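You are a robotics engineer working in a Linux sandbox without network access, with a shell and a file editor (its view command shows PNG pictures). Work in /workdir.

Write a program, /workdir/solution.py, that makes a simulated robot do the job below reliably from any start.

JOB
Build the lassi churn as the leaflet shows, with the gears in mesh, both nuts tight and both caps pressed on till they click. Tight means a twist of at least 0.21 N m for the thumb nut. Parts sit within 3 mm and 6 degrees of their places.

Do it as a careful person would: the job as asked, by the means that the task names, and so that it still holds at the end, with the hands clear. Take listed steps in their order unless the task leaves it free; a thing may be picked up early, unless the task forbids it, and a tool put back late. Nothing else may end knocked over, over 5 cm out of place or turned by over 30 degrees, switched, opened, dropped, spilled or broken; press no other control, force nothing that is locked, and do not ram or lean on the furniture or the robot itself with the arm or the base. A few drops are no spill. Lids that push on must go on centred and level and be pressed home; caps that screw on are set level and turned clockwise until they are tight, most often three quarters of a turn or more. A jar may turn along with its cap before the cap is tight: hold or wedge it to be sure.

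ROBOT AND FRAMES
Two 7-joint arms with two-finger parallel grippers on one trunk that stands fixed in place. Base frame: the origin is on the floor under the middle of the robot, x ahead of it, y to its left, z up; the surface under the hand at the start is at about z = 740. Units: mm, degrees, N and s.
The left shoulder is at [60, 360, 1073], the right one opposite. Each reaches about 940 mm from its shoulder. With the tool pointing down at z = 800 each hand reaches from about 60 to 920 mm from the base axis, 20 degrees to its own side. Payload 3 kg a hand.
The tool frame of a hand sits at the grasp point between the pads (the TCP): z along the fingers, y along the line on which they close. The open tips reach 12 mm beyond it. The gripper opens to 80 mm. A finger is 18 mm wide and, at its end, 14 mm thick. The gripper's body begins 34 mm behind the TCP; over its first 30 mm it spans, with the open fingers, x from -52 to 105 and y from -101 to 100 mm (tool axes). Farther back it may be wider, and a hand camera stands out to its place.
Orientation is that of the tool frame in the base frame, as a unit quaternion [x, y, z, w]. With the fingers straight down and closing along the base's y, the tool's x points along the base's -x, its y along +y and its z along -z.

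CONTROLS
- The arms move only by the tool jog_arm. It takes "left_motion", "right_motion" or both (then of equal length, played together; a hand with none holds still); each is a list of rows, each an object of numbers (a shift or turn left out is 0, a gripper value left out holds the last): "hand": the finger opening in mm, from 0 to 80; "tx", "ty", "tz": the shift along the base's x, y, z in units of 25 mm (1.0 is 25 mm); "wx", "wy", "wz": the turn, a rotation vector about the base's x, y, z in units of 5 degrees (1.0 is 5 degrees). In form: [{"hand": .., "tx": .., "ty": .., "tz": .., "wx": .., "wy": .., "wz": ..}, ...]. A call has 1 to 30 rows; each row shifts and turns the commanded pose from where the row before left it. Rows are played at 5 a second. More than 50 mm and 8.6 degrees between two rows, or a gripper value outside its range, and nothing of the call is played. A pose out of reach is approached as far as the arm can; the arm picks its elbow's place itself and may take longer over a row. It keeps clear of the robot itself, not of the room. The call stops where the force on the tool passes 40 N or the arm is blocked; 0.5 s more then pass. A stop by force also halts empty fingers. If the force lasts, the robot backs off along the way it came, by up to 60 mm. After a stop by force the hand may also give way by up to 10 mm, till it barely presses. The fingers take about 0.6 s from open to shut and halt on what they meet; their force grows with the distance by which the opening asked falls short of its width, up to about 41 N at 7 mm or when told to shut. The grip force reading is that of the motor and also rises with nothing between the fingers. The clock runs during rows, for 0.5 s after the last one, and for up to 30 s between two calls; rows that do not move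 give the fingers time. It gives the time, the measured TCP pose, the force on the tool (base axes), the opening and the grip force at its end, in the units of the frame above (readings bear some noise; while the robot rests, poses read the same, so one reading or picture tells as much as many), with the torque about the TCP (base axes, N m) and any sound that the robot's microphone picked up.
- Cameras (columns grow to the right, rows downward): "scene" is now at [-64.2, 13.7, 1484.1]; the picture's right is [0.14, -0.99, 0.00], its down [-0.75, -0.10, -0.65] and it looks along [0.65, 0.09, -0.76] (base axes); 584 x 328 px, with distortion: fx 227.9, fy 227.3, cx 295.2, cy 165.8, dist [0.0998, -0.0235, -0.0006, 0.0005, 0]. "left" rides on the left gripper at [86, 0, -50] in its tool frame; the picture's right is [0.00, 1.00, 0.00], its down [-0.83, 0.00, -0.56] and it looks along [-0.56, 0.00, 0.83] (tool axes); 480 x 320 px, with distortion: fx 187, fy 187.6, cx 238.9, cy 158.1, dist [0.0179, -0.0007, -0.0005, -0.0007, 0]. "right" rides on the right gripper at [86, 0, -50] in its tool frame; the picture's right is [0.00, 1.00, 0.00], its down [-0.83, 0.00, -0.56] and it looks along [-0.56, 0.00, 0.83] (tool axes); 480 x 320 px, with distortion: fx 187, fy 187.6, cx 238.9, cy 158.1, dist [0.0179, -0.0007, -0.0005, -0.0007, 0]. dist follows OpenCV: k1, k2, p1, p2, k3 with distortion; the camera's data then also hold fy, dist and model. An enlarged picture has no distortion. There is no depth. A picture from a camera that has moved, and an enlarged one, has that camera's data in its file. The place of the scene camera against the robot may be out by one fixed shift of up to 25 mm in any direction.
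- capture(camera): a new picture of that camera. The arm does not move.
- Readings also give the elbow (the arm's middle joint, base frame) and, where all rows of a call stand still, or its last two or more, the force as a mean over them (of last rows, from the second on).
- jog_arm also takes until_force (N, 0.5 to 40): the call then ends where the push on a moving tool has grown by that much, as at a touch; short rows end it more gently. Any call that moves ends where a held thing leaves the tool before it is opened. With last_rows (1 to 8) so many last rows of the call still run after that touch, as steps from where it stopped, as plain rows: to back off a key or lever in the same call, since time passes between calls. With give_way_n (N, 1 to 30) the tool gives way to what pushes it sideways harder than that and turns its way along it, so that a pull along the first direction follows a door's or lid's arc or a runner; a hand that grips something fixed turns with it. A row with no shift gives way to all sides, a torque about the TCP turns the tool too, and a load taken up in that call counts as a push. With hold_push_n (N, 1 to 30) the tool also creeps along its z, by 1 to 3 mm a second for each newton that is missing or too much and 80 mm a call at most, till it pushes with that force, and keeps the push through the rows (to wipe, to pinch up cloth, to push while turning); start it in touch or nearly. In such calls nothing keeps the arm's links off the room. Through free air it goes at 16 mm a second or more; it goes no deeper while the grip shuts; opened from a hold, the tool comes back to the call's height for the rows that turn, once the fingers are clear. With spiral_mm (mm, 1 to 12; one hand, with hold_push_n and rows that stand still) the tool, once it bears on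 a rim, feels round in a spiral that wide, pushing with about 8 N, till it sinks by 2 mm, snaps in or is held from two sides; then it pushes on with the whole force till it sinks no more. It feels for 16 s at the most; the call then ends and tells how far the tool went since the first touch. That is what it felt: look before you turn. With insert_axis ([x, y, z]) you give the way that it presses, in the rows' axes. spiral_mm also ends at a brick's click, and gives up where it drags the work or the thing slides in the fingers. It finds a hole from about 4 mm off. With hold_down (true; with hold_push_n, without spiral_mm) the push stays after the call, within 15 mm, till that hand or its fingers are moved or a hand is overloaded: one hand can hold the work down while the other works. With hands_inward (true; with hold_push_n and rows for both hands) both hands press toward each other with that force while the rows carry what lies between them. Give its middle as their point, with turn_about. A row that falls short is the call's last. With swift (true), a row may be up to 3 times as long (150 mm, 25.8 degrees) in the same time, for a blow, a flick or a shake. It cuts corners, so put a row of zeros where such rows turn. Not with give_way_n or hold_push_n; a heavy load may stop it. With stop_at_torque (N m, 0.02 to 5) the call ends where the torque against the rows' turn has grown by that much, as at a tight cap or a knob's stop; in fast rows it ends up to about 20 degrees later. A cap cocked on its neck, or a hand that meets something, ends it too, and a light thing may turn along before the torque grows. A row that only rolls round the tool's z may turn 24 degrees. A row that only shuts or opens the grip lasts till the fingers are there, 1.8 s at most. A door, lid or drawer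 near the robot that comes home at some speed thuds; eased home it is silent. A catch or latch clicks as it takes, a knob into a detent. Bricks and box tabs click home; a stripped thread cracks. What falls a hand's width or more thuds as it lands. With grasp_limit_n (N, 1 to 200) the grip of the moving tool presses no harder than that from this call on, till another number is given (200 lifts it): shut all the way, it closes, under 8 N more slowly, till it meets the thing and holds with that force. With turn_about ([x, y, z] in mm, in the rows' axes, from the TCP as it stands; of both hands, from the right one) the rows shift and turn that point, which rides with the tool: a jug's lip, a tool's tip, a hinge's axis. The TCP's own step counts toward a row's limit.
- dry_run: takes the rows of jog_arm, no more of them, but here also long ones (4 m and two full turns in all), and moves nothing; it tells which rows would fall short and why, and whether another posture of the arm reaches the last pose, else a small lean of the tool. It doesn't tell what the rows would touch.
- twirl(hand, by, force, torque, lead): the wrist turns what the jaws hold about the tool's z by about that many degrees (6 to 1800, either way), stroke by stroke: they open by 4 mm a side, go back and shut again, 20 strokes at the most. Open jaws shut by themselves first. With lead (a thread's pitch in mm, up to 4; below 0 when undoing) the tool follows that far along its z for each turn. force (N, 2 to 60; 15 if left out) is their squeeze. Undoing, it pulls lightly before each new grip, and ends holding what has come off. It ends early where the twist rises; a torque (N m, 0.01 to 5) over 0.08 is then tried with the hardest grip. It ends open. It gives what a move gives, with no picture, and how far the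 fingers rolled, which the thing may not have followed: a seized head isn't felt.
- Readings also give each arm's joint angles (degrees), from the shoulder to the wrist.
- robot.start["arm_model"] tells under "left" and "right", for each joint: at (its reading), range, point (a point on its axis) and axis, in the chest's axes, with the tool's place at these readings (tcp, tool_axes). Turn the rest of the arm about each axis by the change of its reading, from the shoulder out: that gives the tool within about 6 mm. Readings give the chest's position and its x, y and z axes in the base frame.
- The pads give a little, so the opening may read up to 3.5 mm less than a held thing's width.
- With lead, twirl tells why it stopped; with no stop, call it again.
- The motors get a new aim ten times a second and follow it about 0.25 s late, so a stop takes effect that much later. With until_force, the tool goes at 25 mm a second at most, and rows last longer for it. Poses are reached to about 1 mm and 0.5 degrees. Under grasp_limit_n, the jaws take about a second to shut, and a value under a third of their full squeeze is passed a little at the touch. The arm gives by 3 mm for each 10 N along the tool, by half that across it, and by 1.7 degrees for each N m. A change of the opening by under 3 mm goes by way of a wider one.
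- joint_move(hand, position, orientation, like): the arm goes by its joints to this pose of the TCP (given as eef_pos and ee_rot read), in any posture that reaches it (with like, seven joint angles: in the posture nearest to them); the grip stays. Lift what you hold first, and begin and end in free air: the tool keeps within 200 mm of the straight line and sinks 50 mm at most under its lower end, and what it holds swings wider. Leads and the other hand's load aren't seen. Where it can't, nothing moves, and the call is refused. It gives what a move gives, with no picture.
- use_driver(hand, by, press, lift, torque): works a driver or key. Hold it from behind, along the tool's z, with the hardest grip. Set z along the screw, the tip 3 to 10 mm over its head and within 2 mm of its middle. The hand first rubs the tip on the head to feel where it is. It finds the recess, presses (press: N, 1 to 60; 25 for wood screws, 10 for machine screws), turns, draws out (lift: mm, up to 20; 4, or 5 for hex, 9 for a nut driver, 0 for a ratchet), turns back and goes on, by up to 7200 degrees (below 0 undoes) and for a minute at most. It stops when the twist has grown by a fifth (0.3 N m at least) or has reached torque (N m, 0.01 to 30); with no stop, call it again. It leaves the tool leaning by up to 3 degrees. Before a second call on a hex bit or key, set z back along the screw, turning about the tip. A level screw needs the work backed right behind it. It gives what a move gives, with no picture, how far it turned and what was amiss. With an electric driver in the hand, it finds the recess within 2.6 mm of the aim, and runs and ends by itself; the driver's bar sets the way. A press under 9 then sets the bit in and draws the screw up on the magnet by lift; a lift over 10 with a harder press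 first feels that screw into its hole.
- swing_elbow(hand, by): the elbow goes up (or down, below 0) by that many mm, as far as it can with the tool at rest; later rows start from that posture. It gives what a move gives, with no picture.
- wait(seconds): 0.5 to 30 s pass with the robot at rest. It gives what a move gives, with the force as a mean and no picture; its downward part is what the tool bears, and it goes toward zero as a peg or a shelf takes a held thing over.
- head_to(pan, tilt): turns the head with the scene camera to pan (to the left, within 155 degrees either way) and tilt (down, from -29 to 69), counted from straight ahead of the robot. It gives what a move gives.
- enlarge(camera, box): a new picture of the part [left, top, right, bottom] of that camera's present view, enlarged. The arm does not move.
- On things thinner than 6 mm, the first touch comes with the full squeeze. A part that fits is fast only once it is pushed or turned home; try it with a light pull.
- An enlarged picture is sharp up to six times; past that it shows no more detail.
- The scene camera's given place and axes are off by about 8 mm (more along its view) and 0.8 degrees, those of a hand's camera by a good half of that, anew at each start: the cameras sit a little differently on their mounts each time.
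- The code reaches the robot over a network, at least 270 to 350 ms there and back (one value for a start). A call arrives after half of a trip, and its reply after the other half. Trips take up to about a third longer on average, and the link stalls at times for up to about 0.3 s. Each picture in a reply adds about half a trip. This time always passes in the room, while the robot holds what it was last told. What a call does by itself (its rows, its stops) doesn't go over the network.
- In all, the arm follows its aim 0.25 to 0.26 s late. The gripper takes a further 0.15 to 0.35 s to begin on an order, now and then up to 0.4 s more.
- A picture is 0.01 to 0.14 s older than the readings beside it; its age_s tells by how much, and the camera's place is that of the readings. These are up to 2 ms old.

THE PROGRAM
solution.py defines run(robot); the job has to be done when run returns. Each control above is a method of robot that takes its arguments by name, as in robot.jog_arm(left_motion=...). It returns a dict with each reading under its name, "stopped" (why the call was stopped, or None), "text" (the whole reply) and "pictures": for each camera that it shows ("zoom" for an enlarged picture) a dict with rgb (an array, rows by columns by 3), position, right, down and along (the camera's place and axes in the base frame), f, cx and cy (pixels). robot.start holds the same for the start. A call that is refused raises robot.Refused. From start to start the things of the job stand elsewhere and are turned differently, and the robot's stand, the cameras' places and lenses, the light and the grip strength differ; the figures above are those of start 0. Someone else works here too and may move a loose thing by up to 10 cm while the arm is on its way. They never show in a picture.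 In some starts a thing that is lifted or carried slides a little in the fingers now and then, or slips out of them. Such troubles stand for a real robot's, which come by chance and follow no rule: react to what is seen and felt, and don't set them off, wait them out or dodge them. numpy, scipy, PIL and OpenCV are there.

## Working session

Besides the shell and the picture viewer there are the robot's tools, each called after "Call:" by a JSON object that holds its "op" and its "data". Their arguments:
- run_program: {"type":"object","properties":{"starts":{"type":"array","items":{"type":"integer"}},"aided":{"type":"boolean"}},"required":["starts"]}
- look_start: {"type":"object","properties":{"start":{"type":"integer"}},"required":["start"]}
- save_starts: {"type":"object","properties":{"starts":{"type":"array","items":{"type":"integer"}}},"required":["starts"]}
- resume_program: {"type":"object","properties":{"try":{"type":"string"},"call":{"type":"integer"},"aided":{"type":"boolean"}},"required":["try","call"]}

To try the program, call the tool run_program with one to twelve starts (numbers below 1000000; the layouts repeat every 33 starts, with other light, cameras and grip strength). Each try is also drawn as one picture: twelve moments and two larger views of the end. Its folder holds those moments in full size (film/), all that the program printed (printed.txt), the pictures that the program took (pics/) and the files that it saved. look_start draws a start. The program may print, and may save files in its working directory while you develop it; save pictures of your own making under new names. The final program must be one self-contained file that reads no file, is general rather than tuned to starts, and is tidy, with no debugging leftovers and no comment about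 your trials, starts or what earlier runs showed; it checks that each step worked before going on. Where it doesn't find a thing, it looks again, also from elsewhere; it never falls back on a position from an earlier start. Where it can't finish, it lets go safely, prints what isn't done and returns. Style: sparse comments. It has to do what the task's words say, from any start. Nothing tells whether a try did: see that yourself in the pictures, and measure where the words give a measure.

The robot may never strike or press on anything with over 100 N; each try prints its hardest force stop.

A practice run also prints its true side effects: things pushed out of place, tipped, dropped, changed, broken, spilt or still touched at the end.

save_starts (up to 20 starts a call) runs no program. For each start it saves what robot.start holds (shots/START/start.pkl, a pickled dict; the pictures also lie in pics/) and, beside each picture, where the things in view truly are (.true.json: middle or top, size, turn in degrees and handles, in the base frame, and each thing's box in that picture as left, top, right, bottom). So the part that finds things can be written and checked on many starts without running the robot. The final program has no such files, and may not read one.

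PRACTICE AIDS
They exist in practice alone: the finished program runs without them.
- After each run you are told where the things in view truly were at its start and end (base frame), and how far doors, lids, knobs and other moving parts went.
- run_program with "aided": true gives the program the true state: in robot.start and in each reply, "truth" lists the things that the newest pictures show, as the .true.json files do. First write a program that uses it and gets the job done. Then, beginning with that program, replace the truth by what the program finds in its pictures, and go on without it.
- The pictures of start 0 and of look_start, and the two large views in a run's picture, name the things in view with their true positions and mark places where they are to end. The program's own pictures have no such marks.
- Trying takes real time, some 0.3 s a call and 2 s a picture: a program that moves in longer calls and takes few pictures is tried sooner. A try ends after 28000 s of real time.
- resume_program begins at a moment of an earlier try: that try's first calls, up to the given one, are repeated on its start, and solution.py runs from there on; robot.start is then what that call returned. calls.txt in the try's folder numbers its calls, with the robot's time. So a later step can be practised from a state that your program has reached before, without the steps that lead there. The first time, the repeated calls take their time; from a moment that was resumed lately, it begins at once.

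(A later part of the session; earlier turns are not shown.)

```bash
cd /workdir && cat src/a_geometry.py src/b_shapes.py
```

```text
"""Builds the lassi churn: finds the parts with the hand cameras and fits them in the leaflet's order."""
from collections import namedtuple
from contextlib import suppress
from functools import cached_property, lru_cache
from itertools import product

import cv2
import numpy as np
from scipy.optimize import least_squares
from scipy.spatial.transform import Rotation

TABLE = 740.0
UP = np.array([0.0, 0.0, 1.0])


class Trouble(Exception):
    """A step did not go as it should."""


class Hitch(Trouble):
    """A trouble that leaves the part in the hand."""


class Slip(Trouble):
    """The part has left the fingers."""


class Loss(Trouble):
    """A trouble that trying again will not mend."""


# ---------------------------------------------------------------- poses

def turn(vector):
    return cv2.Rodrigues(np.radians(np.asarray(vector, float)))[0]


def turn_of(R):
    return Rotation.from_matrix(R[:3, :3]).as_rotvec(degrees=True)


def pose(position=(0, 0, 0), rotation=(0, 0, 0)):
    T = np.eye(4)
    T[:3, :3] = rotation if np.ndim(rotation) == 2 else turn(rotation)
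    T[:3, 3] = position
    return T


def upright(position, yaw=0.0):
    return pose(position, (0, 0, yaw))


def inverse(T):
    return pose(-T[:3, 3] @ T[:3, :3], T[:3, :3].T)


def carry(T, points):
    return np.asarray(points, float) @ T[:3, :3].T + T[:3, 3]


def shifted(T, by):
    return pose(T[:3, 3] + by, T[:3, :3])


def at_height(T, z):
    return shifted(T, (z - T[2, 3]) * UP)


def slid_to(T, z):
    """The pose moved to a height, along its own axis if that is near upright."""
    axis = T[:3, 2] if tilt_of(T) < 8 else UP
    return shifted(T, (z - T[2, 3]) / axis[2] * axis)


def yaw_of(T):
    return np.degrees(np.arctan2(T[1, 0], T[0, 0]))


def tilt_of(T):
    return np.degrees(np.arccos(np.clip(T[2, 2], -1, 1)))


def lean_of(tool):
    return 180 - tilt_of(tool)


def heading(yaw):
    return np.array([np.cos(np.radians(yaw)), np.sin(np.radians(yaw)), 0.0])


def bearing(vector):
    return np.degrees(np.arctan2(vector[1], vector[0]))


def wrap(angle, period=360):
    return (angle + period / 2) % period - period / 2


def length(vectors):
    return np.linalg.norm(vectors, axis=-1)


def unit(vectors):
    return vectors / np.maximum(length(vectors), 1e-9)[..., None]


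def swing(a, b):
    """The shortest rotation that takes direction a to direction b."""
    axis = np.cross(a, b)
    return turn(unit(axis) * np.degrees(np.arctan2(length(axis), np.dot(a, b))))


def grid(*axes):
    return np.stack(np.meshgrid(*axes, indexing="ij"), -1).reshape(-1, len(axes))


def circle(radius, count, start=0.0):
    angles = np.radians(start + np.arange(count) * 360 / count)
    return radius * np.c_[np.cos(angles), np.sin(angles)]


def spins(yaws):
    return [(0, 0, yaw) for yaw in yaws]


def shifts(step):
    return [pose((x, y, 0)) for x, y in np.r_[circle(step, 5), circle(2 * step, 8)]]


# ---------------------------------------------------------------- shapes

class Shape:
    """Edge samples (point, tangent, the two face normals, weight as a crease) and convex solids."""

    def __init__(self, edges=(), solids=()):
        self.edges = np.array(edges, float).reshape(-1, 13)
        self.solids = list(solids)

    def __add__(self, other):
        return Shape(np.r_[self.edges, other.edges], self.solids + other.solids)

    def placed(self, T):
        edges = self.edges.copy()
        edges[:, :12] = (edges[:, :12].reshape(-1, 3) @ T[:3, :3].T).reshape(-1, 12)
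        edges[:, :3] += T[:3, 3]
        back = np.linalg.inv(T)
        return Shape(edges, [planes @ back for planes in self.solids])

    def repeated(self, count, start=0.0):
        copies = (self.placed(upright((0, 0, 0), start + 360 * k / count)) for k in range(count))
        return sum(copies, Shape())

    def blank(self):
        return Shape((), self.solids)

    @cached_property
    def cloud(self):
        points = self.edges[:, :3]
        return points[np.unique(np.round(points / [4, 4, 1]), axis=0, return_index=True)[1]]

    def above(self, height):
        return Shape(self.edges[self.edges[:, 2] > height], self.solids)

    def hides(self, eye, points):
        hidden, rays = np.zeros(len(points), bool), (points - eye).T
        for planes in self.solids:
            slope = planes[:, :3] @ rays + 1e-9
            cut = -(planes[:, :3] @ eye + planes[:, 3])[:, None] / slope
            enters = np.where(slope < 0, cut, 0).max(0, initial=0)
            leaves = np.where(slope > 0, cut, 1).min(0, initial=1)
            hidden |= enters < leaves
        return hidden

    def outline(self, eye, cover=None):
        """Points, tangents and weights of the edges that show from the eye."""
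        sight = eye - self.edges[:, :3]
        first = (self.edges[:, 6:9] * sight).sum(1) > 0
        second = (self.edges[:, 9:12] * sight).sum(1) > 0
        weight = np.where(first != second, 1.0, first * self.edges[:, 12])
        edges, weight = self.edges[weight > 0], weight[weight > 0]
        shown = ~self.hides(eye, edges[:, :3])
        if cover is not None:
            shown &= ~cover.hides(eye, edges[:, :3])
        return edges[shown, :3], edges[shown, 3:6], weight[shown]


def solid(corners, low, high, inset=0.15):
    corners = np.asarray(corners, float)
    side = unit(np.roll(corners, -1, 0) - corners)
    normals = np.c_[side[:, 1], -side[:, 0]]
    walls = np.c_[normals, np.zeros(len(corners)), inset - (normals * corners).sum(1)]
    return Shape((), [np.r_[walls, [[0, 0, 1, inset - high], [0, 0, -1, inset + low]]]])


def rectangle(x0, x1, y0, y1):
    return [(x0, y0), (x1, y0), (x1, y1), (x0, y1)]


def line(a, b, first, second, crease, spacing):
    a, b = np.array(a, float), np.array(b, float)
    count = max(1, round(length(b - a) / spacing))
    return [np.r_[a + (b - a) * (k + 0.5) / count, unit(b - a), first, second, crease] for k in range(count)]


def prism(corners, low, high, spacing=2.0, crease=0.4):
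    corners = np.asarray(corners, float)
    body = solid(corners, low, high)
    normals = body.solids[0][:len(corners), :3]
    edges = []
    for k, (a, b) in enumerate(zip(corners, np.roll(corners, -1, 0))):
        edges += line([*a, low], [*b, low], normals[k], -UP, crease, spacing)
        edges += line([*a, high], [*b, high], normals[k], UP, crease, spacing)
        edges += line([*a, low], [*a, high], normals[k], normals[k - 1], crease, spacing)
    return Shape(edges) + body


def lathe(profile, count=40, spacing=2.0, crease=0.4):
    """The edges of a turned surface; the profile (radius, height) runs up the outside, then inward."""
    profile = np.array(profile, float)
    slope = unit(np.diff(profile, axis=0))
    edges = []

    def normal(k, angle):
        return heading(angle) * slope[k, 1] - UP * slope[k, 0]

    for angle in np.arange(count) * 360 / count:
        points = profile[:, :1] * heading(angle) + profile[:, 1:] * UP
        for k in range(len(slope)):
            if k:
                edges.append(np.r_[points[k], heading(angle + 90), normal(k - 1, angle), normal(k, angle), crease])
            if profile[k + 1, 1] - profile[k, 1] > 2.5:
                sides = normal(k, angle - 180 / count), normal(k, angle + 180 / count)
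                edges += line(points[k], points[k + 1], *sides, 0, spacing)
    return Shape(edges)


def drum(radius, low, high, bevel=0.6, **style):
    body = solid(circle(radius, 20), low, high, 0.15 + bevel / 2)
    if not bevel:
        return lathe([(0, low), (radius, low), (radius, high), (0, high)], **style) + body
    inner = radius - bevel
    return lathe([(0, low), (inner, low), (radius, low + bevel), (radius, high - bevel), (inner, high), (0, high)],
                 **{"crease": 0.2, **style}) + body


def contour(corners, z, spacing=1.5, crease=0.6):
    """An outline on a face that looks up, such as the mouth of a bore."""
    edges = []
    for a, b in zip(corners, np.roll(corners, -1, 0)):
        edges += line([*a, z], [*b, z], UP, UP, crease, spacing)
    return Shape(edges)


def hexagon(across_flats):
    return circle(across_flats / np.sqrt(3), 6, 30)


def mouth(radius, z, crease=0.6):
    return contour(circle(radius * 1.008, 24), z, 10, crease)


def underside(shape):
    return shape.placed(pose(rotation=(180, 0, 0)))


def bore(radius, height, crease=0.6):
    return mouth(radius, height, crease) + underside(mouth(radius, 0, crease))


def keyway(height):
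    return contour(hexagon(11.5), height) + underside(contour(hexagon(11.5), 0))


def tooth(root, waist, tip):
    return prism([(root, -2), (waist, -2.1), (tip, -0.7), (tip, 0.7), (waist, 2.1), (root, 2)], 0, 9.4, 3)


def open_pads():
    strokes = [((8.8, 1.5, 9.66), (8.8, 8, 9.66)), ((8.8, 9.55, -5), (8.8, 9.55, 8)),
               ((8.8, 14.43, -4), (8.8, 14.43, 8)), ((7, 8.1, -6), (-7, 8.1, -6)),
               ((-7.76, 1, -6), (-7.76, 7.5, -6)), ((8.8, 10, -5.88), (8.8, 13.5, -5.88)),
               ((-5, -0.14, -6), (-7.7, -0.14, -6))]
    pad = Shape([edge for a, b in strokes for edge in line(a, b, (1, 0, -1), (1, 0, -1), 1, 0.7)])
    pad = pad.placed(pose((0, 40, 0)))
    return pad + pad.placed(np.diag([1.0, -1, 1, 1]))


@lru_cache(None)
def fingers(opening):
    tip = solid(rectangle(-9.6, 9.6, -0.6, 16), -8, 12.8)
    shank = solid(rectangle(-11, 11, 8, 27), -36, -6)
    return (tip + shank).placed(pose((0, opening / 2, 0))).repeated(2)


BOARD, ROD_SPAN, ROD_TOP, AXLE_SPAN, HANDLE_SPAN = 22.0, 110.0, 162.0, 51.0, 24.4
ROD = drum(4, BOARD, ROD_TOP, 1.0, count=20, spacing=6)
RING = lathe([(55.65, BOARD), (55.65, 27.6), (52.73, 27.6), (50.7, 24.5)], 90, 9, 0.8)
HOLDER = drum(25, -4, 17.5, 0, count=48, spacing=4, crease=0.2)
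FLANGE = contour(circle(7.8, 48), 22, 10, 1.0) + solid(circle(4.8, 12), 22, 149)
SHAFT_TIP = lathe([(3, 149), (3, 157.3), (1.6, 159), (0, 159)], 24, 1.0) + solid(circle(3, 12), 149, 158)
SHAFT_BAR = prism(hexagon(8), 22, 149, 3.0, 0.6) + SHAFT_TIP
POT_WALL = solid(rectangle(48.1, 49, -9.9, 9.9), 0, 87.8).repeated(16)
CAP = (lathe([(0, 0), (8.95, 0), (8.95, 11.8), (0, 14.5)], crease=0.3) + solid(circle(8.8, 20), 0, 11)
       + underside(mouth(3.5, 0, 1.0)))
SOCKET = mouth(9, 23, 1.0) + mouth(6, 23, 1.0) + POT_WALL
AXLE = drum(5, 14, 41, count=20) + drum(3, 41, 50, 1.2, count=24)
HANDLE = (lathe([(4.9, 9.6), (4.9, 22), (8.9, 27.2), (8.9, 49.5), (5.8, 53.8), (0, 53.8)], crease=0.2)
          + solid(circle(4.7, 12), 9.6, 27) + solid(circle(8.6, 20), 27, 50))
BLANK_GEAR = drum(36.5, 0, 9.6, 0, crease=0.8) + drum(11, 9.6, 19.8, 0) + bore(6.2, 19.8, 1.0)
SHAPES = {
    "base": (prism(rectangle(-134.8, 134.8, -67.3, 67.3), 0, 19.5, 6, 0.1) + RING
             + ROD.placed(pose((ROD_SPAN, 0, 0))).repeated(2)),
    "pot": lathe([(50, 6), (50, 88), (48, 88), (48, 6)], 90, 8, 1.0) + POT_WALL,
    "shaft": (drum(3, 0, 19, count=16) + drum(7.8, 19, 22, 0, count=48, crease=1.0)
              + drum(4.3, 22, 149, 0, count=16, spacing=4, crease=0) + SHAFT_TIP),
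    "wheel": drum(11, 0, 18, 0) + keyway(18) + prism(rectangle(9, 33.8, -1.8, 1.8), 0.4, 8.6).repeated(6),
    "spacer": drum(10, 0, 12) + bore(6.1, 12, 0.3),
    "lid": drum(54, 0, 9, 0, count=90, crease=0.8) + drum(15, 9, 22) + mouth(7.2, 22, 0.2),
    "pillar": drum(14, 0, 112, spacing=4) + bore(6, 112, 0.3),
    "bridge": (prism(rectangle(-128, 128, -18, 18), 0, 14, 4) + mouth(9, 14, 1.0)
               + mouth(4.8, 14, 1.0).placed(pose((ROD_SPAN, 0, 0))).repeated(2) + AXLE.placed(pose((AXLE_SPAN, 0, 0)))),
    "nut": drum(14, 4, 15) + drum(9, 0, 4) + bore(5.1, 15),
    "bush": drum(11.5, 11, 19) + drum(8.5, 0, 11) + bore(6, 19, 0.3),
    "collar": drum(12, 0, 8) + bore(6, 8, 0.3),
    "pinion": drum(11.15, 0, 19.9, 0) + keyway(19.9) + tooth(10, 14.2, 17.5).repeated(10),
    "crank": (drum(32.3, 0, 9.6, 0, count=24) + drum(11, 9.6, 19.8, 0) + bore(6.6, 19.8)
              + tooth(31.5, 35.5, 38.5).repeated(24, 7.5) + HANDLE.placed(pose((HANDLE_SPAN, 0, 0)))),
    "blue cap": CAP,
    "red cap": CAP,
}


class Mark:
    """The top of a pin or the mouth of a hollow, at a height in its owner's shape and at a level in the churn."""

    def __init__(self, owner, shape, height, level):
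        self.owner, self.shape, self.level = owner, shape.placed(pose(-height * UP)), level


MARKS = {
    "ring": Mark("base", RING, 27.6, 27.6),
    "socket": Mark("pot", SOCKET, 23, 45),
    "rim": Mark("pot", SHAPES["pot"].above(80), 88, 110),
    "shaft": Mark("shaft", SHAFT_BAR.above(120), 159, 185),
    "rod": Mark("base", ROD.above(140), ROD_TOP, ROD_TOP),
    "hole": Mark("bridge", mouth(9, 14, 1.0), 14, 148),
    "axle": Mark("bridge", AXLE.above(25), 50, 184),
}
PINS = {0: "shaft", AXLE_SPAN: "axle", ROD_SPAN: "rod"}
```

```bash
cd /workdir && cat src/c_vision.py
```

```text
# ---------------------------------------------------------------- fitting shapes to pictures

MOUNT = pose((86.5, 0, -50.4), turn((0, -34.18, 0)) @ turn((0, 0, 90)))


def sample(image, pixels):
    flat = np.ascontiguousarray(pixels, np.float32).reshape(-1, pixels.shape[-2], 2)
    return cv2.remap(image, flat, None, cv2.INTER_LINEAR).reshape(pixels.shape[:-1] + image.shape[2:])


def blur(image, sigma):
    return cv2.GaussianBlur(image, (0, 0), sigma)


class View:
    """An enlarged picture of a hand camera, with the poses of the tool and the camera."""

    def __init__(self, picture, mount, opening):
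        self.rgb = picture["rgb"]
        self.f, self.centre = picture["f"], np.array([picture["cx"], picture["cy"]])
        self.lens = np.array([[self.f, 0, self.centre[0], 0], [0, self.f, self.centre[1], 0], [0, 0, 1, 0]])
        self.size = np.array(self.rgb.shape[1::-1])
        axes = Rotation.from_matrix(np.c_[picture["right"], picture["down"], picture["along"]]).as_matrix()
        self.tool = pose(picture["position"], axes) @ inverse(MOUNT)
        self.camera = self.tool @ mount
        self.fingers = fingers(round(opening)).placed(self.tool)
        self.tensors = {}

    def pixels(self, local):
        return self.f * local[..., :2] / np.maximum(local[..., 2:], 1.0) + self.centre

    def project(self, points):
        return self.pixels(carry(inverse(self.camera), points))

    def contains(self, pixels):
        return ((pixels > 4) & (pixels < self.size - 5)).all(-1)

    def shows(self, point, cover):
        return self.contains(self.project(point)) and not cover.hides(self.camera[:3, 3], point[None])[0]

    def tensor(self, sigma):
        """Colour gradient tensor in units of the picture's grain, with shadow edges played down."""
        if sigma not in self.tensors:
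            image = blur(self.rgb.astype(np.float32), sigma)
            around = blur(image, 2 * sigma + 2) + 8
            level = length(around)[..., None]
            hue = around / level
            gx, gy = ((g - 0.6 * hue * (g * hue).sum(2, keepdims=True)) / np.sqrt(level)
                      for g in np.gradient(image, axis=(1, 0)))
            xx, yy, xy = (gx * gx).sum(2), (gy * gy).sum(2), (gx * gy).sum(2)
            grain = 4 * np.median(xx + yy) + (0.03 / sigma) ** 2
            self.tensors[sigma] = (np.dstack([xx + yy, xx - yy, 2 * xy]) / grain).astype(np.float32)
        return self.tensors[sigma]


class Trace:
    """The edges of a shape as one view should show them."""

    def __init__(self, view, shape, to_camera, cover=None):
        points, tangents, weight = shape.outline(inverse(to_camera)[:3, 3], cover)
        pixels = view.pixels(carry(to_camera, points))
        along = view.pixels(carry(to_camera, points + 0.1 * tangents)) - pixels
        self.scale = view.f / np.median(carry(to_camera, shape.edges[:, :3])[:, 2])
        keep = view.contains(pixels)
        self.view, self.points, self.pixels = view, points[keep], pixels[keep]
        self.weight = (weight * np.minimum(10 * length(along) / self.scale, 1))[keep]
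        self.normals = unit(along[keep])[:, ::-1] * [1, -1]
        nx, ny = self.normals.T
        self.double = np.float32([nx * nx - ny * ny, 2 * nx * ny]).T

    def agreement(self, pixels, sigma):
        """How well the picture's edges run along the trace when it is drawn at these pixels."""
        t = sample(self.view.tensor(sigma), pixels)
        return (t[..., 1] * self.double[:, 0] + t[..., 2] * self.double[:, 1]) / (t[..., 0] + 1) @ self.weight

    def snap(self, reach):
        """The offset to the nearest strong edge across each sample, and the trust in it."""
        steps = np.arange(-reach - 1, reach + 1.01, 0.5)
        t = sample(self.view.tensor(1.2), self.pixels[:, None] + steps[:, None] * self.normals[:, None])
        across = np.sqrt(np.maximum((t[..., 1:] * self.double[:, None]).sum(-1), 0))
        left, middle, right = across[:, :-2], across[:, 1:-1], across[:, 2:]
        merit = np.sqrt(middle) * np.exp(-(steps[1:-1] / reach) ** 2) * ((middle > left) & (middle >= right))
        best = np.arange(len(merit)), merit.argmax(1)
        a, b, c = left[best], middle[best], right[best]
        offset = steps[1:-1][best[1]] + np.clip(0.25 * (c - a) / (2 * b - a - c + 1e-6), -0.5, 0.5)
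        return offset, (merit[best] > 0) * b * b / (t[:, 1:-1, 0][best] + 1)


def settle(shots, place, spread, x=None, reaches=(1.6, 1.0, 0.6, 0.4, 0.4)):
    """Adjusts x until the shapes, put before their cameras by place(x), lie on the pictures' edges."""
    spread = np.asarray(spread, float)
    x = np.zeros(len(spread)) if x is None else np.array(x, float)
    free = np.flatnonzero(spread)
    support = 0.0
    for reach in reaches:
        now = place(x)
        nudged = [place(x + 0.01 * np.eye(len(x))[k]) for k in free]
        normal, pull = np.diag(spread[free] ** -2), -x[free] / spread[free] ** 2
        found = total = 0.0
        for k, (view, shape, cover) in enumerate(shots):
            trace = Trace(view, shape, now[k], cover)
            if len(trace.points) < 8:
                continue
            window = max(reach * trace.scale, 2.0 + reach)
            offset, trust = trace.snap(window)
            moved = np.array([view.pixels(carry(T[k], trace.points)) for T in nudged]) - trace.pixels
            slope = (moved * trace.normals).sum(-1).T / 0.01
            weight = 0.15 * trace.weight * trust / (1 + (2.5 * offset / window) ** 2)
            normal += slope.T * weight @ slope
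            pull += slope.T * weight @ offset
            found += trace.weight @ (trust * (abs(offset) < 0.7 * window))
            total += trace.weight.sum()
        x[free] += np.linalg.solve(normal, pull)
        support = found / max(total, 15)
    return x, support


def scan(views, covers, shape, T, offsets, step):
    """How much of a shape's outline the pictures show at each offset from a pose, and how much they should."""
    score, total = np.zeros(len(offsets)), 1e-6
    for view, cover in zip(views, covers):
        to_camera = inverse(view.camera) @ T
        trace = Trace(view, shape, to_camera, cover.placed(inverse(T)))
        if len(trace.points) >= 8:
            points = np.tile(np.float32(offsets @ T[:3, :3]), len(trace.points)) + np.float32(trace.points).ravel()
            pixels = cv2.perspectiveTransform(points.reshape(len(offsets), -1, 3), view.lens @ to_camera)
            score += trace.agreement(pixels, 1.2 * max(1, round(trace.scale * step / 3.5)))
            total += trace.weight.sum()
    return score, total


def locate(views, shape, guess, spread, sweep=(0, 0, 0), turns=((0, 0, 0),), frame=None, cover=None, step=1.0):
    """The pose of a shape near a guess, and the share of its edges that the pictures bear out.

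    The shifts within sweep and the given turns are tried first, in the axes of frame and about its origin.
    """
    frame = pose(guess[:3, 3]) if frame is None else frame
    local = inverse(frame) @ guess
    to_cameras = [inverse(view.camera) @ frame for view in views]
    covers = [view.fingers + (cover or Shape()) for view in views]
    offsets = grid(*(np.linspace(-s, s, 2 * round(s / step) + 1) for s in sweep))

    def place(x):
        return [T @ pose(x[:3], x[3:]) @ local for T in to_cameras]

    def shots(x):
        back = inverse(frame @ pose(x[:3], x[3:]) @ local)
        return [(view, shape, hidden.placed(back)) for view, hidden in zip(views, covers)]

    tries = []
    for rotation in turns:
        T = frame @ pose(rotation=rotation) @ local
        score, total = scan(views, covers, shape, T, offsets @ frame[:3, :3].T, step)
        tries.append((score.max() / total, np.r_[offsets[score.argmax()], rotation]))
    tries.sort(key=lambda entry: -entry[0])
    x, support = max((settle(shots(x), place, spread, x) for _, x in tries[:2]), key=lambda entry: entry[1])
    return frame @ pose(x[:3], x[3:]) @ local, support


def axle_forward(view, T):
    """The bridge's pose, turned end for end if the axle shows on its other half."""
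    ways = sorted((T, T @ upright((0, 0, 0), 180)), key=lambda way: way[:2, 0] @ (way - view.tool)[:2, 3])
    near, far = (locate([view], AXLE, way @ pose((AXLE_SPAN, 0, 0)), [1, 1, 1, 0, 0, 0], (1, 1, 0))[1] for way in ways)
    return ways[0] if near > max(far, 0.27) else ways[1]


def fit_mount(mount, pad_views, ring_views, place):
    """The camera's pose on the hand and the place of the base's ring that suit all views, and their support."""
    pads, first = open_pads(), inverse(MOUNT) @ mount
    rings = [locate([view], RING, pose(place), [9, 9, 3, 0, 0, 0], (12, 12, 0))[0] for view in ring_views]
    seen = [inverse(mount)] * 2 + [inverse(view.camera) @ ring for view, ring in zip(ring_views, rings)]
    points = [(0, -45, 0), (0, 45, 0)] + [(0, 0, BOARD)] * len(rings)

    def before_camera(x):
        back = inverse(MOUNT @ pose(x[:3], x[3:6]))
        return [back] * 2 + [back @ inverse(view.tool) @ pose(place + x[6:]) for view in ring_views]

    def misfit(x):
        rays = [unit(carry(a, point)) - unit(carry(b, point)) for a, b, point in zip(before_camera(x), seen, points)]
        return np.r_[1000 * np.ravel(rays), x / spread]

    spread = np.array([8, 8, 8, 0.4, 0.4, 0.4, 8, 8, 1.5])
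    x = least_squares(misfit, np.r_[first[:3, 3], turn_of(first), 0, 0, 0]).x
    shots = [(view, pads, None) for view in pad_views]
    shots += [(view, RING, view.fingers.placed(pose(-place))) for view in ring_views]
    x, support = settle(shots, before_camera, spread, x, (1.0, 0.8, 0.5, 0.4, 0.4))
    return MOUNT @ pose(x[:3], x[3:6]), place + x[6:], support
```

```bash
cd /workdir && cat src/d_chart.py src/e_arm.py
```

```text
# ---------------------------------------------------------------- finding parts on the table

def tint(rgb):
    """Redness, blueness and brightness on a log scale."""
    red, green, blue = np.moveaxis(np.log(np.asarray(rgb, np.float32) + 10), -1, 0)
    return np.stack([red - green, blue - green, (red + green + blue) / 3], -1)


class Look:
    """A part from above: how far it spreads, and its upper face's height, circles, and tint within a band."""

    def __init__(self, spread, height, circles, band, colour):
        self.spread, self.height, self.circles, self.band, self.colour = spread, height, circles, band, np.array(colour)

    def mismatch(self, colour):
        error = length((colour - self.colour) * [1, 1, 0.3])
        return 0.5 * (error / (0.1 + 0.4 * length(self.colour[:2]))) ** 2


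LOOKS = {
    "base": Look(150, 27, (52.7, 55.6), (10, 45), (0.22, -0.07, -0.4)),
    "pot": Look(50, 88, (49,), (0, 45), (-0.11, 0.19, -0.46)),
    "lid": Look(54, 9, (54,), (25, 50), (-0.13, 0.23, 0.28)),
    "crank": Look(39, 19, (5.5, 11), (7, 28), (0.72, 0.1, -0.68)),
    "red cap": Look(9, 12, (9,), (0, 7), (0.68, 0.13, -0.5)),
    "wheel": Look(34, 19, (5, 11), (6, 10), (0.49, -0.24, -0.31)),
    "pinion": Look(18, 19, (5, 11), (6, 13), (-0.34, 0.48, -0.55)),
    "bridge": Look(128, 14, (9,), (11, 16), (0.23, -0.1, -0.44)),
    "pillar": Look(14, 112, (5, 14), (7, 13), (0.24, -0.13, -0.53)),
    "nut": Look(14, 14, (4.5, 14), (6, 13), (0.08, -0.5, -0.21)),
    "bush": Look(12, 19, (5, 11.3), (6, 10), (-0.12, 0.21, 0.31)),
    "spacer": Look(10, 12, (5, 10), (5, 9), (-0.48, -0.13, -0.46)),
    "blue cap": Look(9, 12, (9,), (0, 7), (-0.43, 0.57, -0.41)),
    "collar": Look(12, 9, (5.5, 12), (6, 11), (-0.07, 0.16, -0.69)),
    "shaft": Look(25, 23, (8, 25), (10, 23), (0.04, -0.1, -0.06)),
}
# The widths of a leaflet and of this workplace, which runs from the table's left edge to the neighbour's things.
LEAFLET, WORKPLACE = 420.0, 920.0
BOARDS = {"base": (135, 67.5), "bridge": (128, 18)}


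class Chart:
    """A floor from above, merged from several views for one height at a time, leaving out some point clouds."""

    STEP, CORNER, SIZE = 1.5, np.array([150.0, -650.0]), (600, 940)

    def __init__(self, views, without=(), floor=TABLE):
        self.views, self.without, self.floor, self.layers = views, without, floor, {}
        rows, columns = np.indices(self.SIZE[::-1])
        self.places = (self.CORNER + self.STEP * np.dstack([columns, rows])).astype(np.float32)
        self.woods = [np.median(tint(rgb[weight > 0.3][::7]), 0) for rgb, weight in self.flattened(0)]

    def flattened(self, height):
        plane = np.array([[self.STEP, 0, self.CORNER[0]], [0, self.STEP, self.CORNER[1]],
                          [0, 0, self.floor + height], [0, 0, 1]])
        for view in self.views:
            frame = np.pad(np.ones(view.size[::-1] - 4, np.float32), 2)
            for cloud in self.without:
                cv2.fillConvexPoly(frame, cv2.convexHull(view.project(cloud).astype(np.int32)), 0)
            frame = cv2.erode(frame, np.ones((7, 7)))
            flat = cv2.warpPerspective(np.dstack([view.rgb, frame]), view.lens @ inverse(view.camera) @ plane,
                                       self.SIZE, flags=cv2.WARP_INVERSE_MAP | cv2.INTER_LINEAR)
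            eye = view.camera[:3, 3].astype(np.float32)
            slant = np.hypot(*np.moveaxis(self.places - eye[:2], -1, 0)) / (eye[2] - self.floor - height)
            yield flat[..., :3], (flat[..., 3] * np.clip(1.5 - slant, 0, 0.7)).astype(np.float32)

    def layer(self, height):
        """The tint against the table's, and the edge direction as a doubled angle."""
        if height not in self.layers:
            total = np.zeros((*self.SIZE[::-1], 6), np.float32)
            for wood, (rgb, weight) in zip(self.woods, self.flattened(height)):
                x, y, w, h = cv2.boundingRect((weight > 0).astype(np.uint8))
                if min(w, h) > 2:
                    part = np.s_[y:y + h, x:x + w]
                    colour = tint(rgb[part]) - wood
                    gy, gx = np.gradient(blur(colour, 0.8), axis=(0, 1))
                    xx, yy, xy = (np.einsum("ijk,ijk->ij", a, b) for a, b in ((gx, gx), (gy, gy), (gx, gy)))
                    power = xx + yy + 0.025 ** 2
                    features = np.dstack([colour, (xx - yy) / power, 2 * xy / power, np.ones_like(power)])
                    total[part] += weight[part][..., None] * features
            self.layers[height] = total[..., :5] / np.maximum(total[..., 5:], 0.5)
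        return self.layers[height]

    def kernel_places(self, radius):
        half = int(radius / self.STEP) + 2
        rows, columns = np.indices((2 * half + 1,) * 2) - half
        return self.STEP * (columns + 1j * rows)

    def roundness(self, height, radii):
        """How well edges follow these circles around each place."""
        offset = self.kernel_places(max(radii))
        rings = sum(np.maximum(0, 1 - abs(abs(offset) - radius) / self.STEP) for radius in radii)
        kernel = rings / rings.sum() * np.exp(2j * np.angle(offset))
        layer = self.layer(height)
        return cv2.filter2D(layer[..., 3], -1, kernel.real) + cv2.filter2D(layer[..., 4], -1, kernel.imag)

    def around(self, image, inner, outer):
        radius = abs(self.kernel_places(outer))
        band = (radius >= inner) & (radius <= outer)
        return cv2.filter2D(image, -1, band / band.sum())

    def likeness(self, look):
        colour = self.layer(look.height)[..., :3]
        if look.height > 100:
            colour = (colour + self.layer(14)[..., :3]) / 2
        crowded = self.around(length(colour[..., :2]), look.spread + 6, look.spread + 16) * (look.height < 30)
        mismatch = look.mismatch(self.around(colour, *look.band))
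        return self.roundness(look.height, look.circles) - mismatch - 1.5 * crowded

    def streaks(self, half_length, half_width):
        """How well edges run along a bar through each place, at the turn that suits best."""
        layer, offset, best = self.layer(12), self.kernel_places(half_length), 0
        for along in np.exp(1j * np.radians(np.arange(0, 180, 4))):
            bar = (abs((offset / along).real) < half_length) & (abs((offset / along).imag) < half_width)
            edges = layer[..., 3:] @ np.float32([-(along ** 2).real, -(along ** 2).imag])
            best = np.maximum(best, cv2.filter2D(edges, -1, bar / bar.sum()))
        return best

    def hints(self, kind):
        """How much each place looks like a part of this kind, whichever way up it lies."""
        look = LOOKS[kind]
        if kind == "shaft":
            fallen = self.streaks(80, 7)
        else:
            match = np.exp(-2 * look.mismatch(self.layer(60 if kind == "pot" else 12)[..., :3]))
            fallen = blur(match, max(look.spread, look.height / 2) / 2.2 / self.STEP)
        return np.maximum(self.likeness(look), 2 * fallen)

    def peaks(self, merit, count, apart):
        """The best values of an image of the table, with their places."""
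        for _ in range(count):
            place = self.places[np.unravel_index(merit.argmax(), merit.shape)]
            yield merit.max(), place
            merit = np.where(length(self.places - place) < apart, -9, merit)

    def board_sides(self, centre, half_length, half_width):
        """How well edges run along the sides of a board, at each degree of its turn."""
        sides = grid(np.linspace(-half_length, half_length, 60), (-half_width, half_width)) @ [1, 1j]
        turns = np.exp(1j * np.radians(np.arange(180.0)))[:, None]
        points = (complex(*(centre - self.CORNER)) + turns * sides) / self.STEP
        seen = sample(blur(self.layer(14)[..., 3:].copy(), 1), np.dstack([points.real, points.imag])) @ [1, 1j]
        return -(seen / turns ** 2).real.mean(1)

    def find(self, kind, allowed):
        """The pose of the likeliest part of this kind among the allowed places."""
        options, likeness = [], np.where(allowed, self.likeness(LOOKS[kind]), -9)
        for merit, centre in self.peaks(likeness, 5 if kind in BOARDS else 1, 20):
            sides = self.board_sides(centre, *BOARDS[kind]) if kind in BOARDS else np.zeros(1)
            options.append((merit + sides.max(), upright((*centre, TABLE + 4 * (kind == "shaft")), sides.argmax())))
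        return max(options, key=lambda option: option[0])[1]

    def brink(self):
        """The y of the table's left edge."""
        profile = np.median(self.layer(0)[:, 130:430, 2], 1)
        ys = self.places[3:-3, 0, 1]
        return float(ys[np.argmax((profile[:-6] - profile[6:]) * (ys > 250))])

    def leaflets(self):
        """The middles of the pale front edges of the two leaflets that stand behind the parts."""
        colour, span = self.layer(4), round(LEAFLET / self.STEP)
        strip = cv2.blur(np.clip((colour[..., 1] - colour[..., 0]) / 0.3, 0, 1) * (colour[..., 2] > -0.6), (5, 1))
        step = cv2.blur(np.pad(strip - np.roll(strip, 6, 1) - 0.2, ((span, span), (0, 0))), (1, span))
        places = self.CORNER + self.STEP * (np.dstack(np.indices(step.shape)[::-1]) - [0, span])
        step[places[..., 0] < 650] = -1
        edges = []
        while len(edges) < 2 and step.max() > 0.03:
            edges.append(places[np.unravel_index(step.argmax(), step.shape)])
            apart = abs(places - edges[-1])
            step[(apart[..., 0] > 60) | (apart[..., 1] < LEAFLET)] = -1
        return [(max(x for x, _ in edges), y) for _, y in edges]


# ---------------------------------------------------------------- arms

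DOWN = np.diag([-1.0, 1.0, -1.0])
PALM, HAND, WRIST, FOREARM, UPPER_ARM = 34.0, 207.0, 88.0, 393.0, 327.0
FOLDED, REACH = 235.0, 713.0
# The forearm as balls: how far each lies back from the wrist joint, and how far toward the chest's middle.
FOREARM_BALLS = np.array([(back, inward * (1 - back / 500))
                          for back in range(0, 251, 36) for inward in (0, 28, 56, 84)])


def tool_at(position, yaw, lean=0.0):
    return pose(position, turn((0, 0, yaw)) @ turn((0, -lean, 0)) @ DOWN)


@lru_cache(None)
def hand_boxes(gap):
    """One half of the hand: pad, finger, body, its thick middle, plug, camera and wrist."""
    return np.array([[(-9.5, gap, -7), (9.5, gap + 15, 12)], [(-11, gap + 6, -PALM), (11, gap + 27, -7)],
                     [(-20, 0, -100), (20, 103, -PALM)], [(-32, 0, -100), (32, 75, -PALM)],
                     [(-53, 0, -80), (0, 17, -43)], [(0, 0, -100), (112, 15, -46)], [(-50, 0, -260), (50, 92, -100)]])


def clearance(tool, opening, cloud):
    """The least distance from the hand to a cloud of points; below zero where they overlap."""
    local = carry(inverse(tool), cloud)
    local[:, 1] = abs(local[:, 1])
    local = local[(abs(local[:, 0] - 30) < 110) & (local[:, 1] < 130) & (local[:, 2] < 40)]
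    boxes = hand_boxes(round(opening) / 2)
    outside = np.maximum(boxes[:, :1] - local, local - boxes[:, 1:])
    return (length(np.maximum(outside, 0)) + np.minimum(outside.max(-1), 0)).min(initial=30)


def tip_depth(lean):
    """How far the fingertips reach below the tool's origin."""
    return 12 * np.cos(np.radians(lean)) + 8 * abs(np.sin(np.radians(lean)))


def hand_bottom(tool):
    return carry(tool, [(112, 0, -46), (-53, 0, -43), (-32, 0, -PALM), (0, 103, -PALM), (0, -103, -PALM)])[:, 2].min()


class Arm:
    def __init__(self, robot, side):
        self.robot, self.side = robot, side
        self.sign = 1 if side == "left" else -1
        self.shoulder = np.add(robot.start["chest position"], robot.start["arm_model"][side]["point"][1])
        self.rest = tool_at(self.shoulder + [270, 200 * self.sign, 10], 20 * self.sign)
        self.mount, self.pad_views, self.missed = MOUNT, [], []
        self.load, self.held, self.width = None, None, 0.0
        self.read(robot.start)
        self.aim = self.pose

    def read(self, reply):
        self.stop, self.heard = reply.get("stopped") or "", reply.get("heard") or ""
        self.pose = pose(reply[self.side + "_eef_pos"], Rotation.from_quat(reply[self.side + "_ee_rot"]).as_matrix())
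        self.force = np.array(reply[self.side + "_ft_force"])
        self.opening = reply[self.side + "_opening"]
        self.joints = np.array(reply[self.side + "_joint angles"])

    def resting(self):
        return length((self.aim - self.rest)[:3, 3]) < 30

    def split(self, T):
        """Position, tilt and yaw, the yaw counted the way round that the wrist can turn."""
        tilt = swing(-UP, T[:3, 2])
        middle = bearing(T[:3, 3] - self.shoulder) - 45 * self.sign
        return np.r_[T[:3, 3], turn_of(tilt)[:2], middle + wrap(yaw_of(tilt.T @ T[:3, :3] @ DOWN) - middle)]

    def twist(self, T):
        return self.split(T)[5] - bearing(T[:3, 3] - self.shoulder) + 45 * self.sign

    def crossing(self, point, limit):
        """By how many degrees past the limit the arm has to reach across the chest."""
        return max(-self.sign * bearing(point - self.shoulder) - limit, 0)

    def wrist(self, T):
        """The way from the shoulder to the wrist joint."""
        flange = T[:3, 3] - HAND * T[:3, 2] - self.shoulder
        return flange - WRIST * unit(flange - T[:3, 2] * (flange @ T[:3, 2]))

    def stretch(self, T):
        return length(self.wrist(T))

    def forearm_clearance(self, T, cloud):
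        wrist, span = self.wrist(T), self.stretch(T)
        bend = np.arccos(min((span ** 2 + FOREARM ** 2 - UPPER_ARM ** 2) / (2 * span * FOREARM), 1))
        back = turn((np.degrees(bend) + 12) * heading(bearing(wrist) + 90)) @ unit(-wrist)
        axle = unit(np.cross(back, T[:3, 2]))
        balls = T[:3, 3] - HAND * T[:3, 2] + WRIST * np.cross(T[:3, 2], axle) + FOREARM_BALLS @ [back, self.sign * axle]
        cloud = cloud[cloud[:, 2] > balls[:, 2].min() - 90]
        return length(cloud - balls[:, None]).min(initial=90) - 56

    def strain(self, T):
        """Zero for an easy pose, growing toward the limits of reach and wrist, and infinite past them."""
        stretch, twist = self.stretch(T), abs(self.twist(T))
        if not FOLDED < stretch < REACH or twist > 156:
            return np.inf
        backward = T[:3, 2] @ heading(bearing(self.shoulder - T[:3, 3]))
        misses = sum(length((T - missed)[:2, 3]) < 70 and abs(T - missed)[:3, :3].max() < 0.4 for missed in self.missed)
        return (max(stretch - 660, 290 - stretch, 0) / 5 + 3 * max(stretch - 705, 0) + (twist / 60) ** 2
                + 150 * max(backward - stretch / 900, 0) + 8 * self.crossing(T[:3, 3], 70) + 50 * misses)

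    def within_reach(self, T):
        for _ in range(150):
            if FOLDED <= self.stretch(T) <= REACH:
                break
            T = shifted(T, np.sign(self.stretch(T) - FOLDED) * 3 * heading(bearing(self.shoulder - T[:3, 3])))
        return T

    def path(self, *goals, speed=200.0, count=None):
        """Poses a row apart that lead through the goals, easing in and out of each leg."""
        poses, start = [], self.split(self.aim)
        start[5] += 360 * round((self.sign * (self.joints[6] + 45) - self.twist(self.aim)) / 360)
        for goal in goals:
            leg = self.split(goal) - start
            rows = max(5 * length(leg[:3]) / speed, length(leg[3:]) / 7.5, 1e-3)
            if count or speed > 60 and rows > 1:
                pace = np.r_[0.5, np.ones(count - 2 if count else int(np.ceil(rows - 0.9))), 0.4]
            else:
                pace = np.ones(int(np.ceil(rows)))
            for x in start + np.cumsum(pace)[:, None] / pace.sum() * leg:
                poses.append(pose(x[:3], turn((*x[3:5], 0)) @ turn((0, 0, x[5])) @ DOWN))
            start = start + leg
        return poses

    def rows(self, poses, opening=None):
        rows = []
        for a, b in zip([self.aim] + poses, poses):
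            steps = np.r_[(b - a)[:3, 3] / 25, turn_of(b[:3, :3] @ a[:3, :3].T) / 5]
            rows.append(dict(zip(("tx", "ty", "tz", "wx", "wy", "wz"), steps.tolist())))
            if opening is not None:
                rows[-1]["hand"] = float(np.clip(opening, 0, 80))
        return {self.side + "_motion": rows}

    def follow(self, poses, opening=None, **options):
        """Plays the poses; true if nothing stopped the hand."""
        for first in range(0, len(poses), 30):
            leg = poses[first:first + 30]
            self.read(self.robot.jog_arm(**self.rows(leg, opening), **options))
            stopped = self.stop or length((leg[-1] - self.pose)[:3, 3]) > 15
            if "on the row's line" in self.stop:
                way = np.concatenate([np.linspace(a, b, 30) for a, b in zip([self.aim] + leg, leg)])
                reached = way[length((way - self.pose)[:, :3, 3]).argmin()]
                self.aim = pose(reached[:3, 3], turn_of(reached))
            else:
                if stopped: note('   stop:', self.stop, 'short', (leg[-1] - self.pose)[:3, 3], 'F', self.force, self.joints)  #D
                self.aim = self.pose if stopped else leg[-1]
            self.mind_load()
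            if stopped:
                return False
        return True

    def mind_load(self):
        part = self.load
        if not part:
            return
        if self.opening < 1.3:
            self.load = part.pose = None
            raise Slip(f"the {part.kind} slipped out of the fingers")
        part.pose = self.aim @ self.held
        if self.opening < 6.2 < self.width:
            self.held = shifted(self.held, (8 - carry(self.held, part.shape.cloud)[:, 2].min()) * UP)
            self.width = self.opening
            raise Hitch(f"the {part.kind} has slid down to its tip")

    def move(self, *goals, speed=200.0, opening=None, **options):
        return self.follow(self.path(*goals, speed=speed), opening, **options)

    def grip(self, opening, **options):
        self.follow([self.aim], opening, **options)

    def work(self, control, **options):
        self.read(getattr(self.robot, control)(hand=self.side, **options))
        self.aim = self.pose

    def winding(self):
        return max(abs(self.joints[2]), abs(self.joints[4]) - 2 * lean_of(self.aim))

    def unwind(self):
        """Brings the elbow back over the line from shoulder to hand."""
        like = self.joints * [0, 1, 0, 1, 0, 1, 0]
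        like[0] = -self.sign * bearing(self.wrist(self.aim))
        like[6] = self.sign * self.twist(self.aim) - 45
        note('unwind', self.side, self.joints)  #D
        with suppress(self.robot.Refused):
            self.work("joint_move", position=self.aim[:3, 3].tolist(), like=like.tolist(),
                      orientation=Rotation.from_matrix(self.aim[:3, :3]).as_quat().tolist())
        note('unwound', self.joints)  #D

    def picture(self, box):
        reply = self.robot.enlarge(camera=self.side, box=[int(edge) for edge in box])
        view = View(reply["pictures"]["zoom"], self.mount, self.opening)
        log_view(self, view, reply)  #D
        if length(self.force[:2]) < 3:
            error = inverse(self.aim) @ view.tool
            self.aim = self.aim @ pose(0.4 * error[:3, 3], 0.4 * turn_of(error))
        return view

    def look(self, points, margin):
        """An enlarged picture of the points with a margin in mm around them."""
        local = carry(inverse(self.aim @ self.mount), np.reshape(points, (-1, 3)))
        local = (local[:, None] + margin * np.r_[np.eye(3), -np.eye(3)]).reshape(-1, 3)
        size = np.array([480, 320])
        pixels = np.clip(187.3 * local[:, :2] / np.maximum(local[:, 2:], 5) + [239, 158], 0, size)
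        half = size * max((np.ptp(pixels, axis=0) / size).max(), 1 / 6) / 2
        middle = np.clip((pixels.min(0) + pixels.max(0)) / 2, half, size - half)
        return self.picture(np.r_[middle - half, middle + half])


def move_both(arms, goals, opening=None):
    count = max(len(arm.path(goal)) for arm, goal in zip(arms, goals)) + 1
    paths = [arm.path(goal, count=count) for arm, goal in zip(arms, goals)]
    for first in range(0, count, 30):
        left, right = (arm.rows(poses[first:first + 30], opening) for arm, poses in zip(arms, paths))
        reply = arms[0].robot.jog_arm(**left, **right)
        for arm, poses in zip(arms, paths):
            arm.read(reply)
            arm.aim = arm.pose if reply["stopped"] else poses[:first + 30][-1]
        if reply["stopped"]:
            raise Trouble("the arms were stopped: " + reply["stopped"])
```

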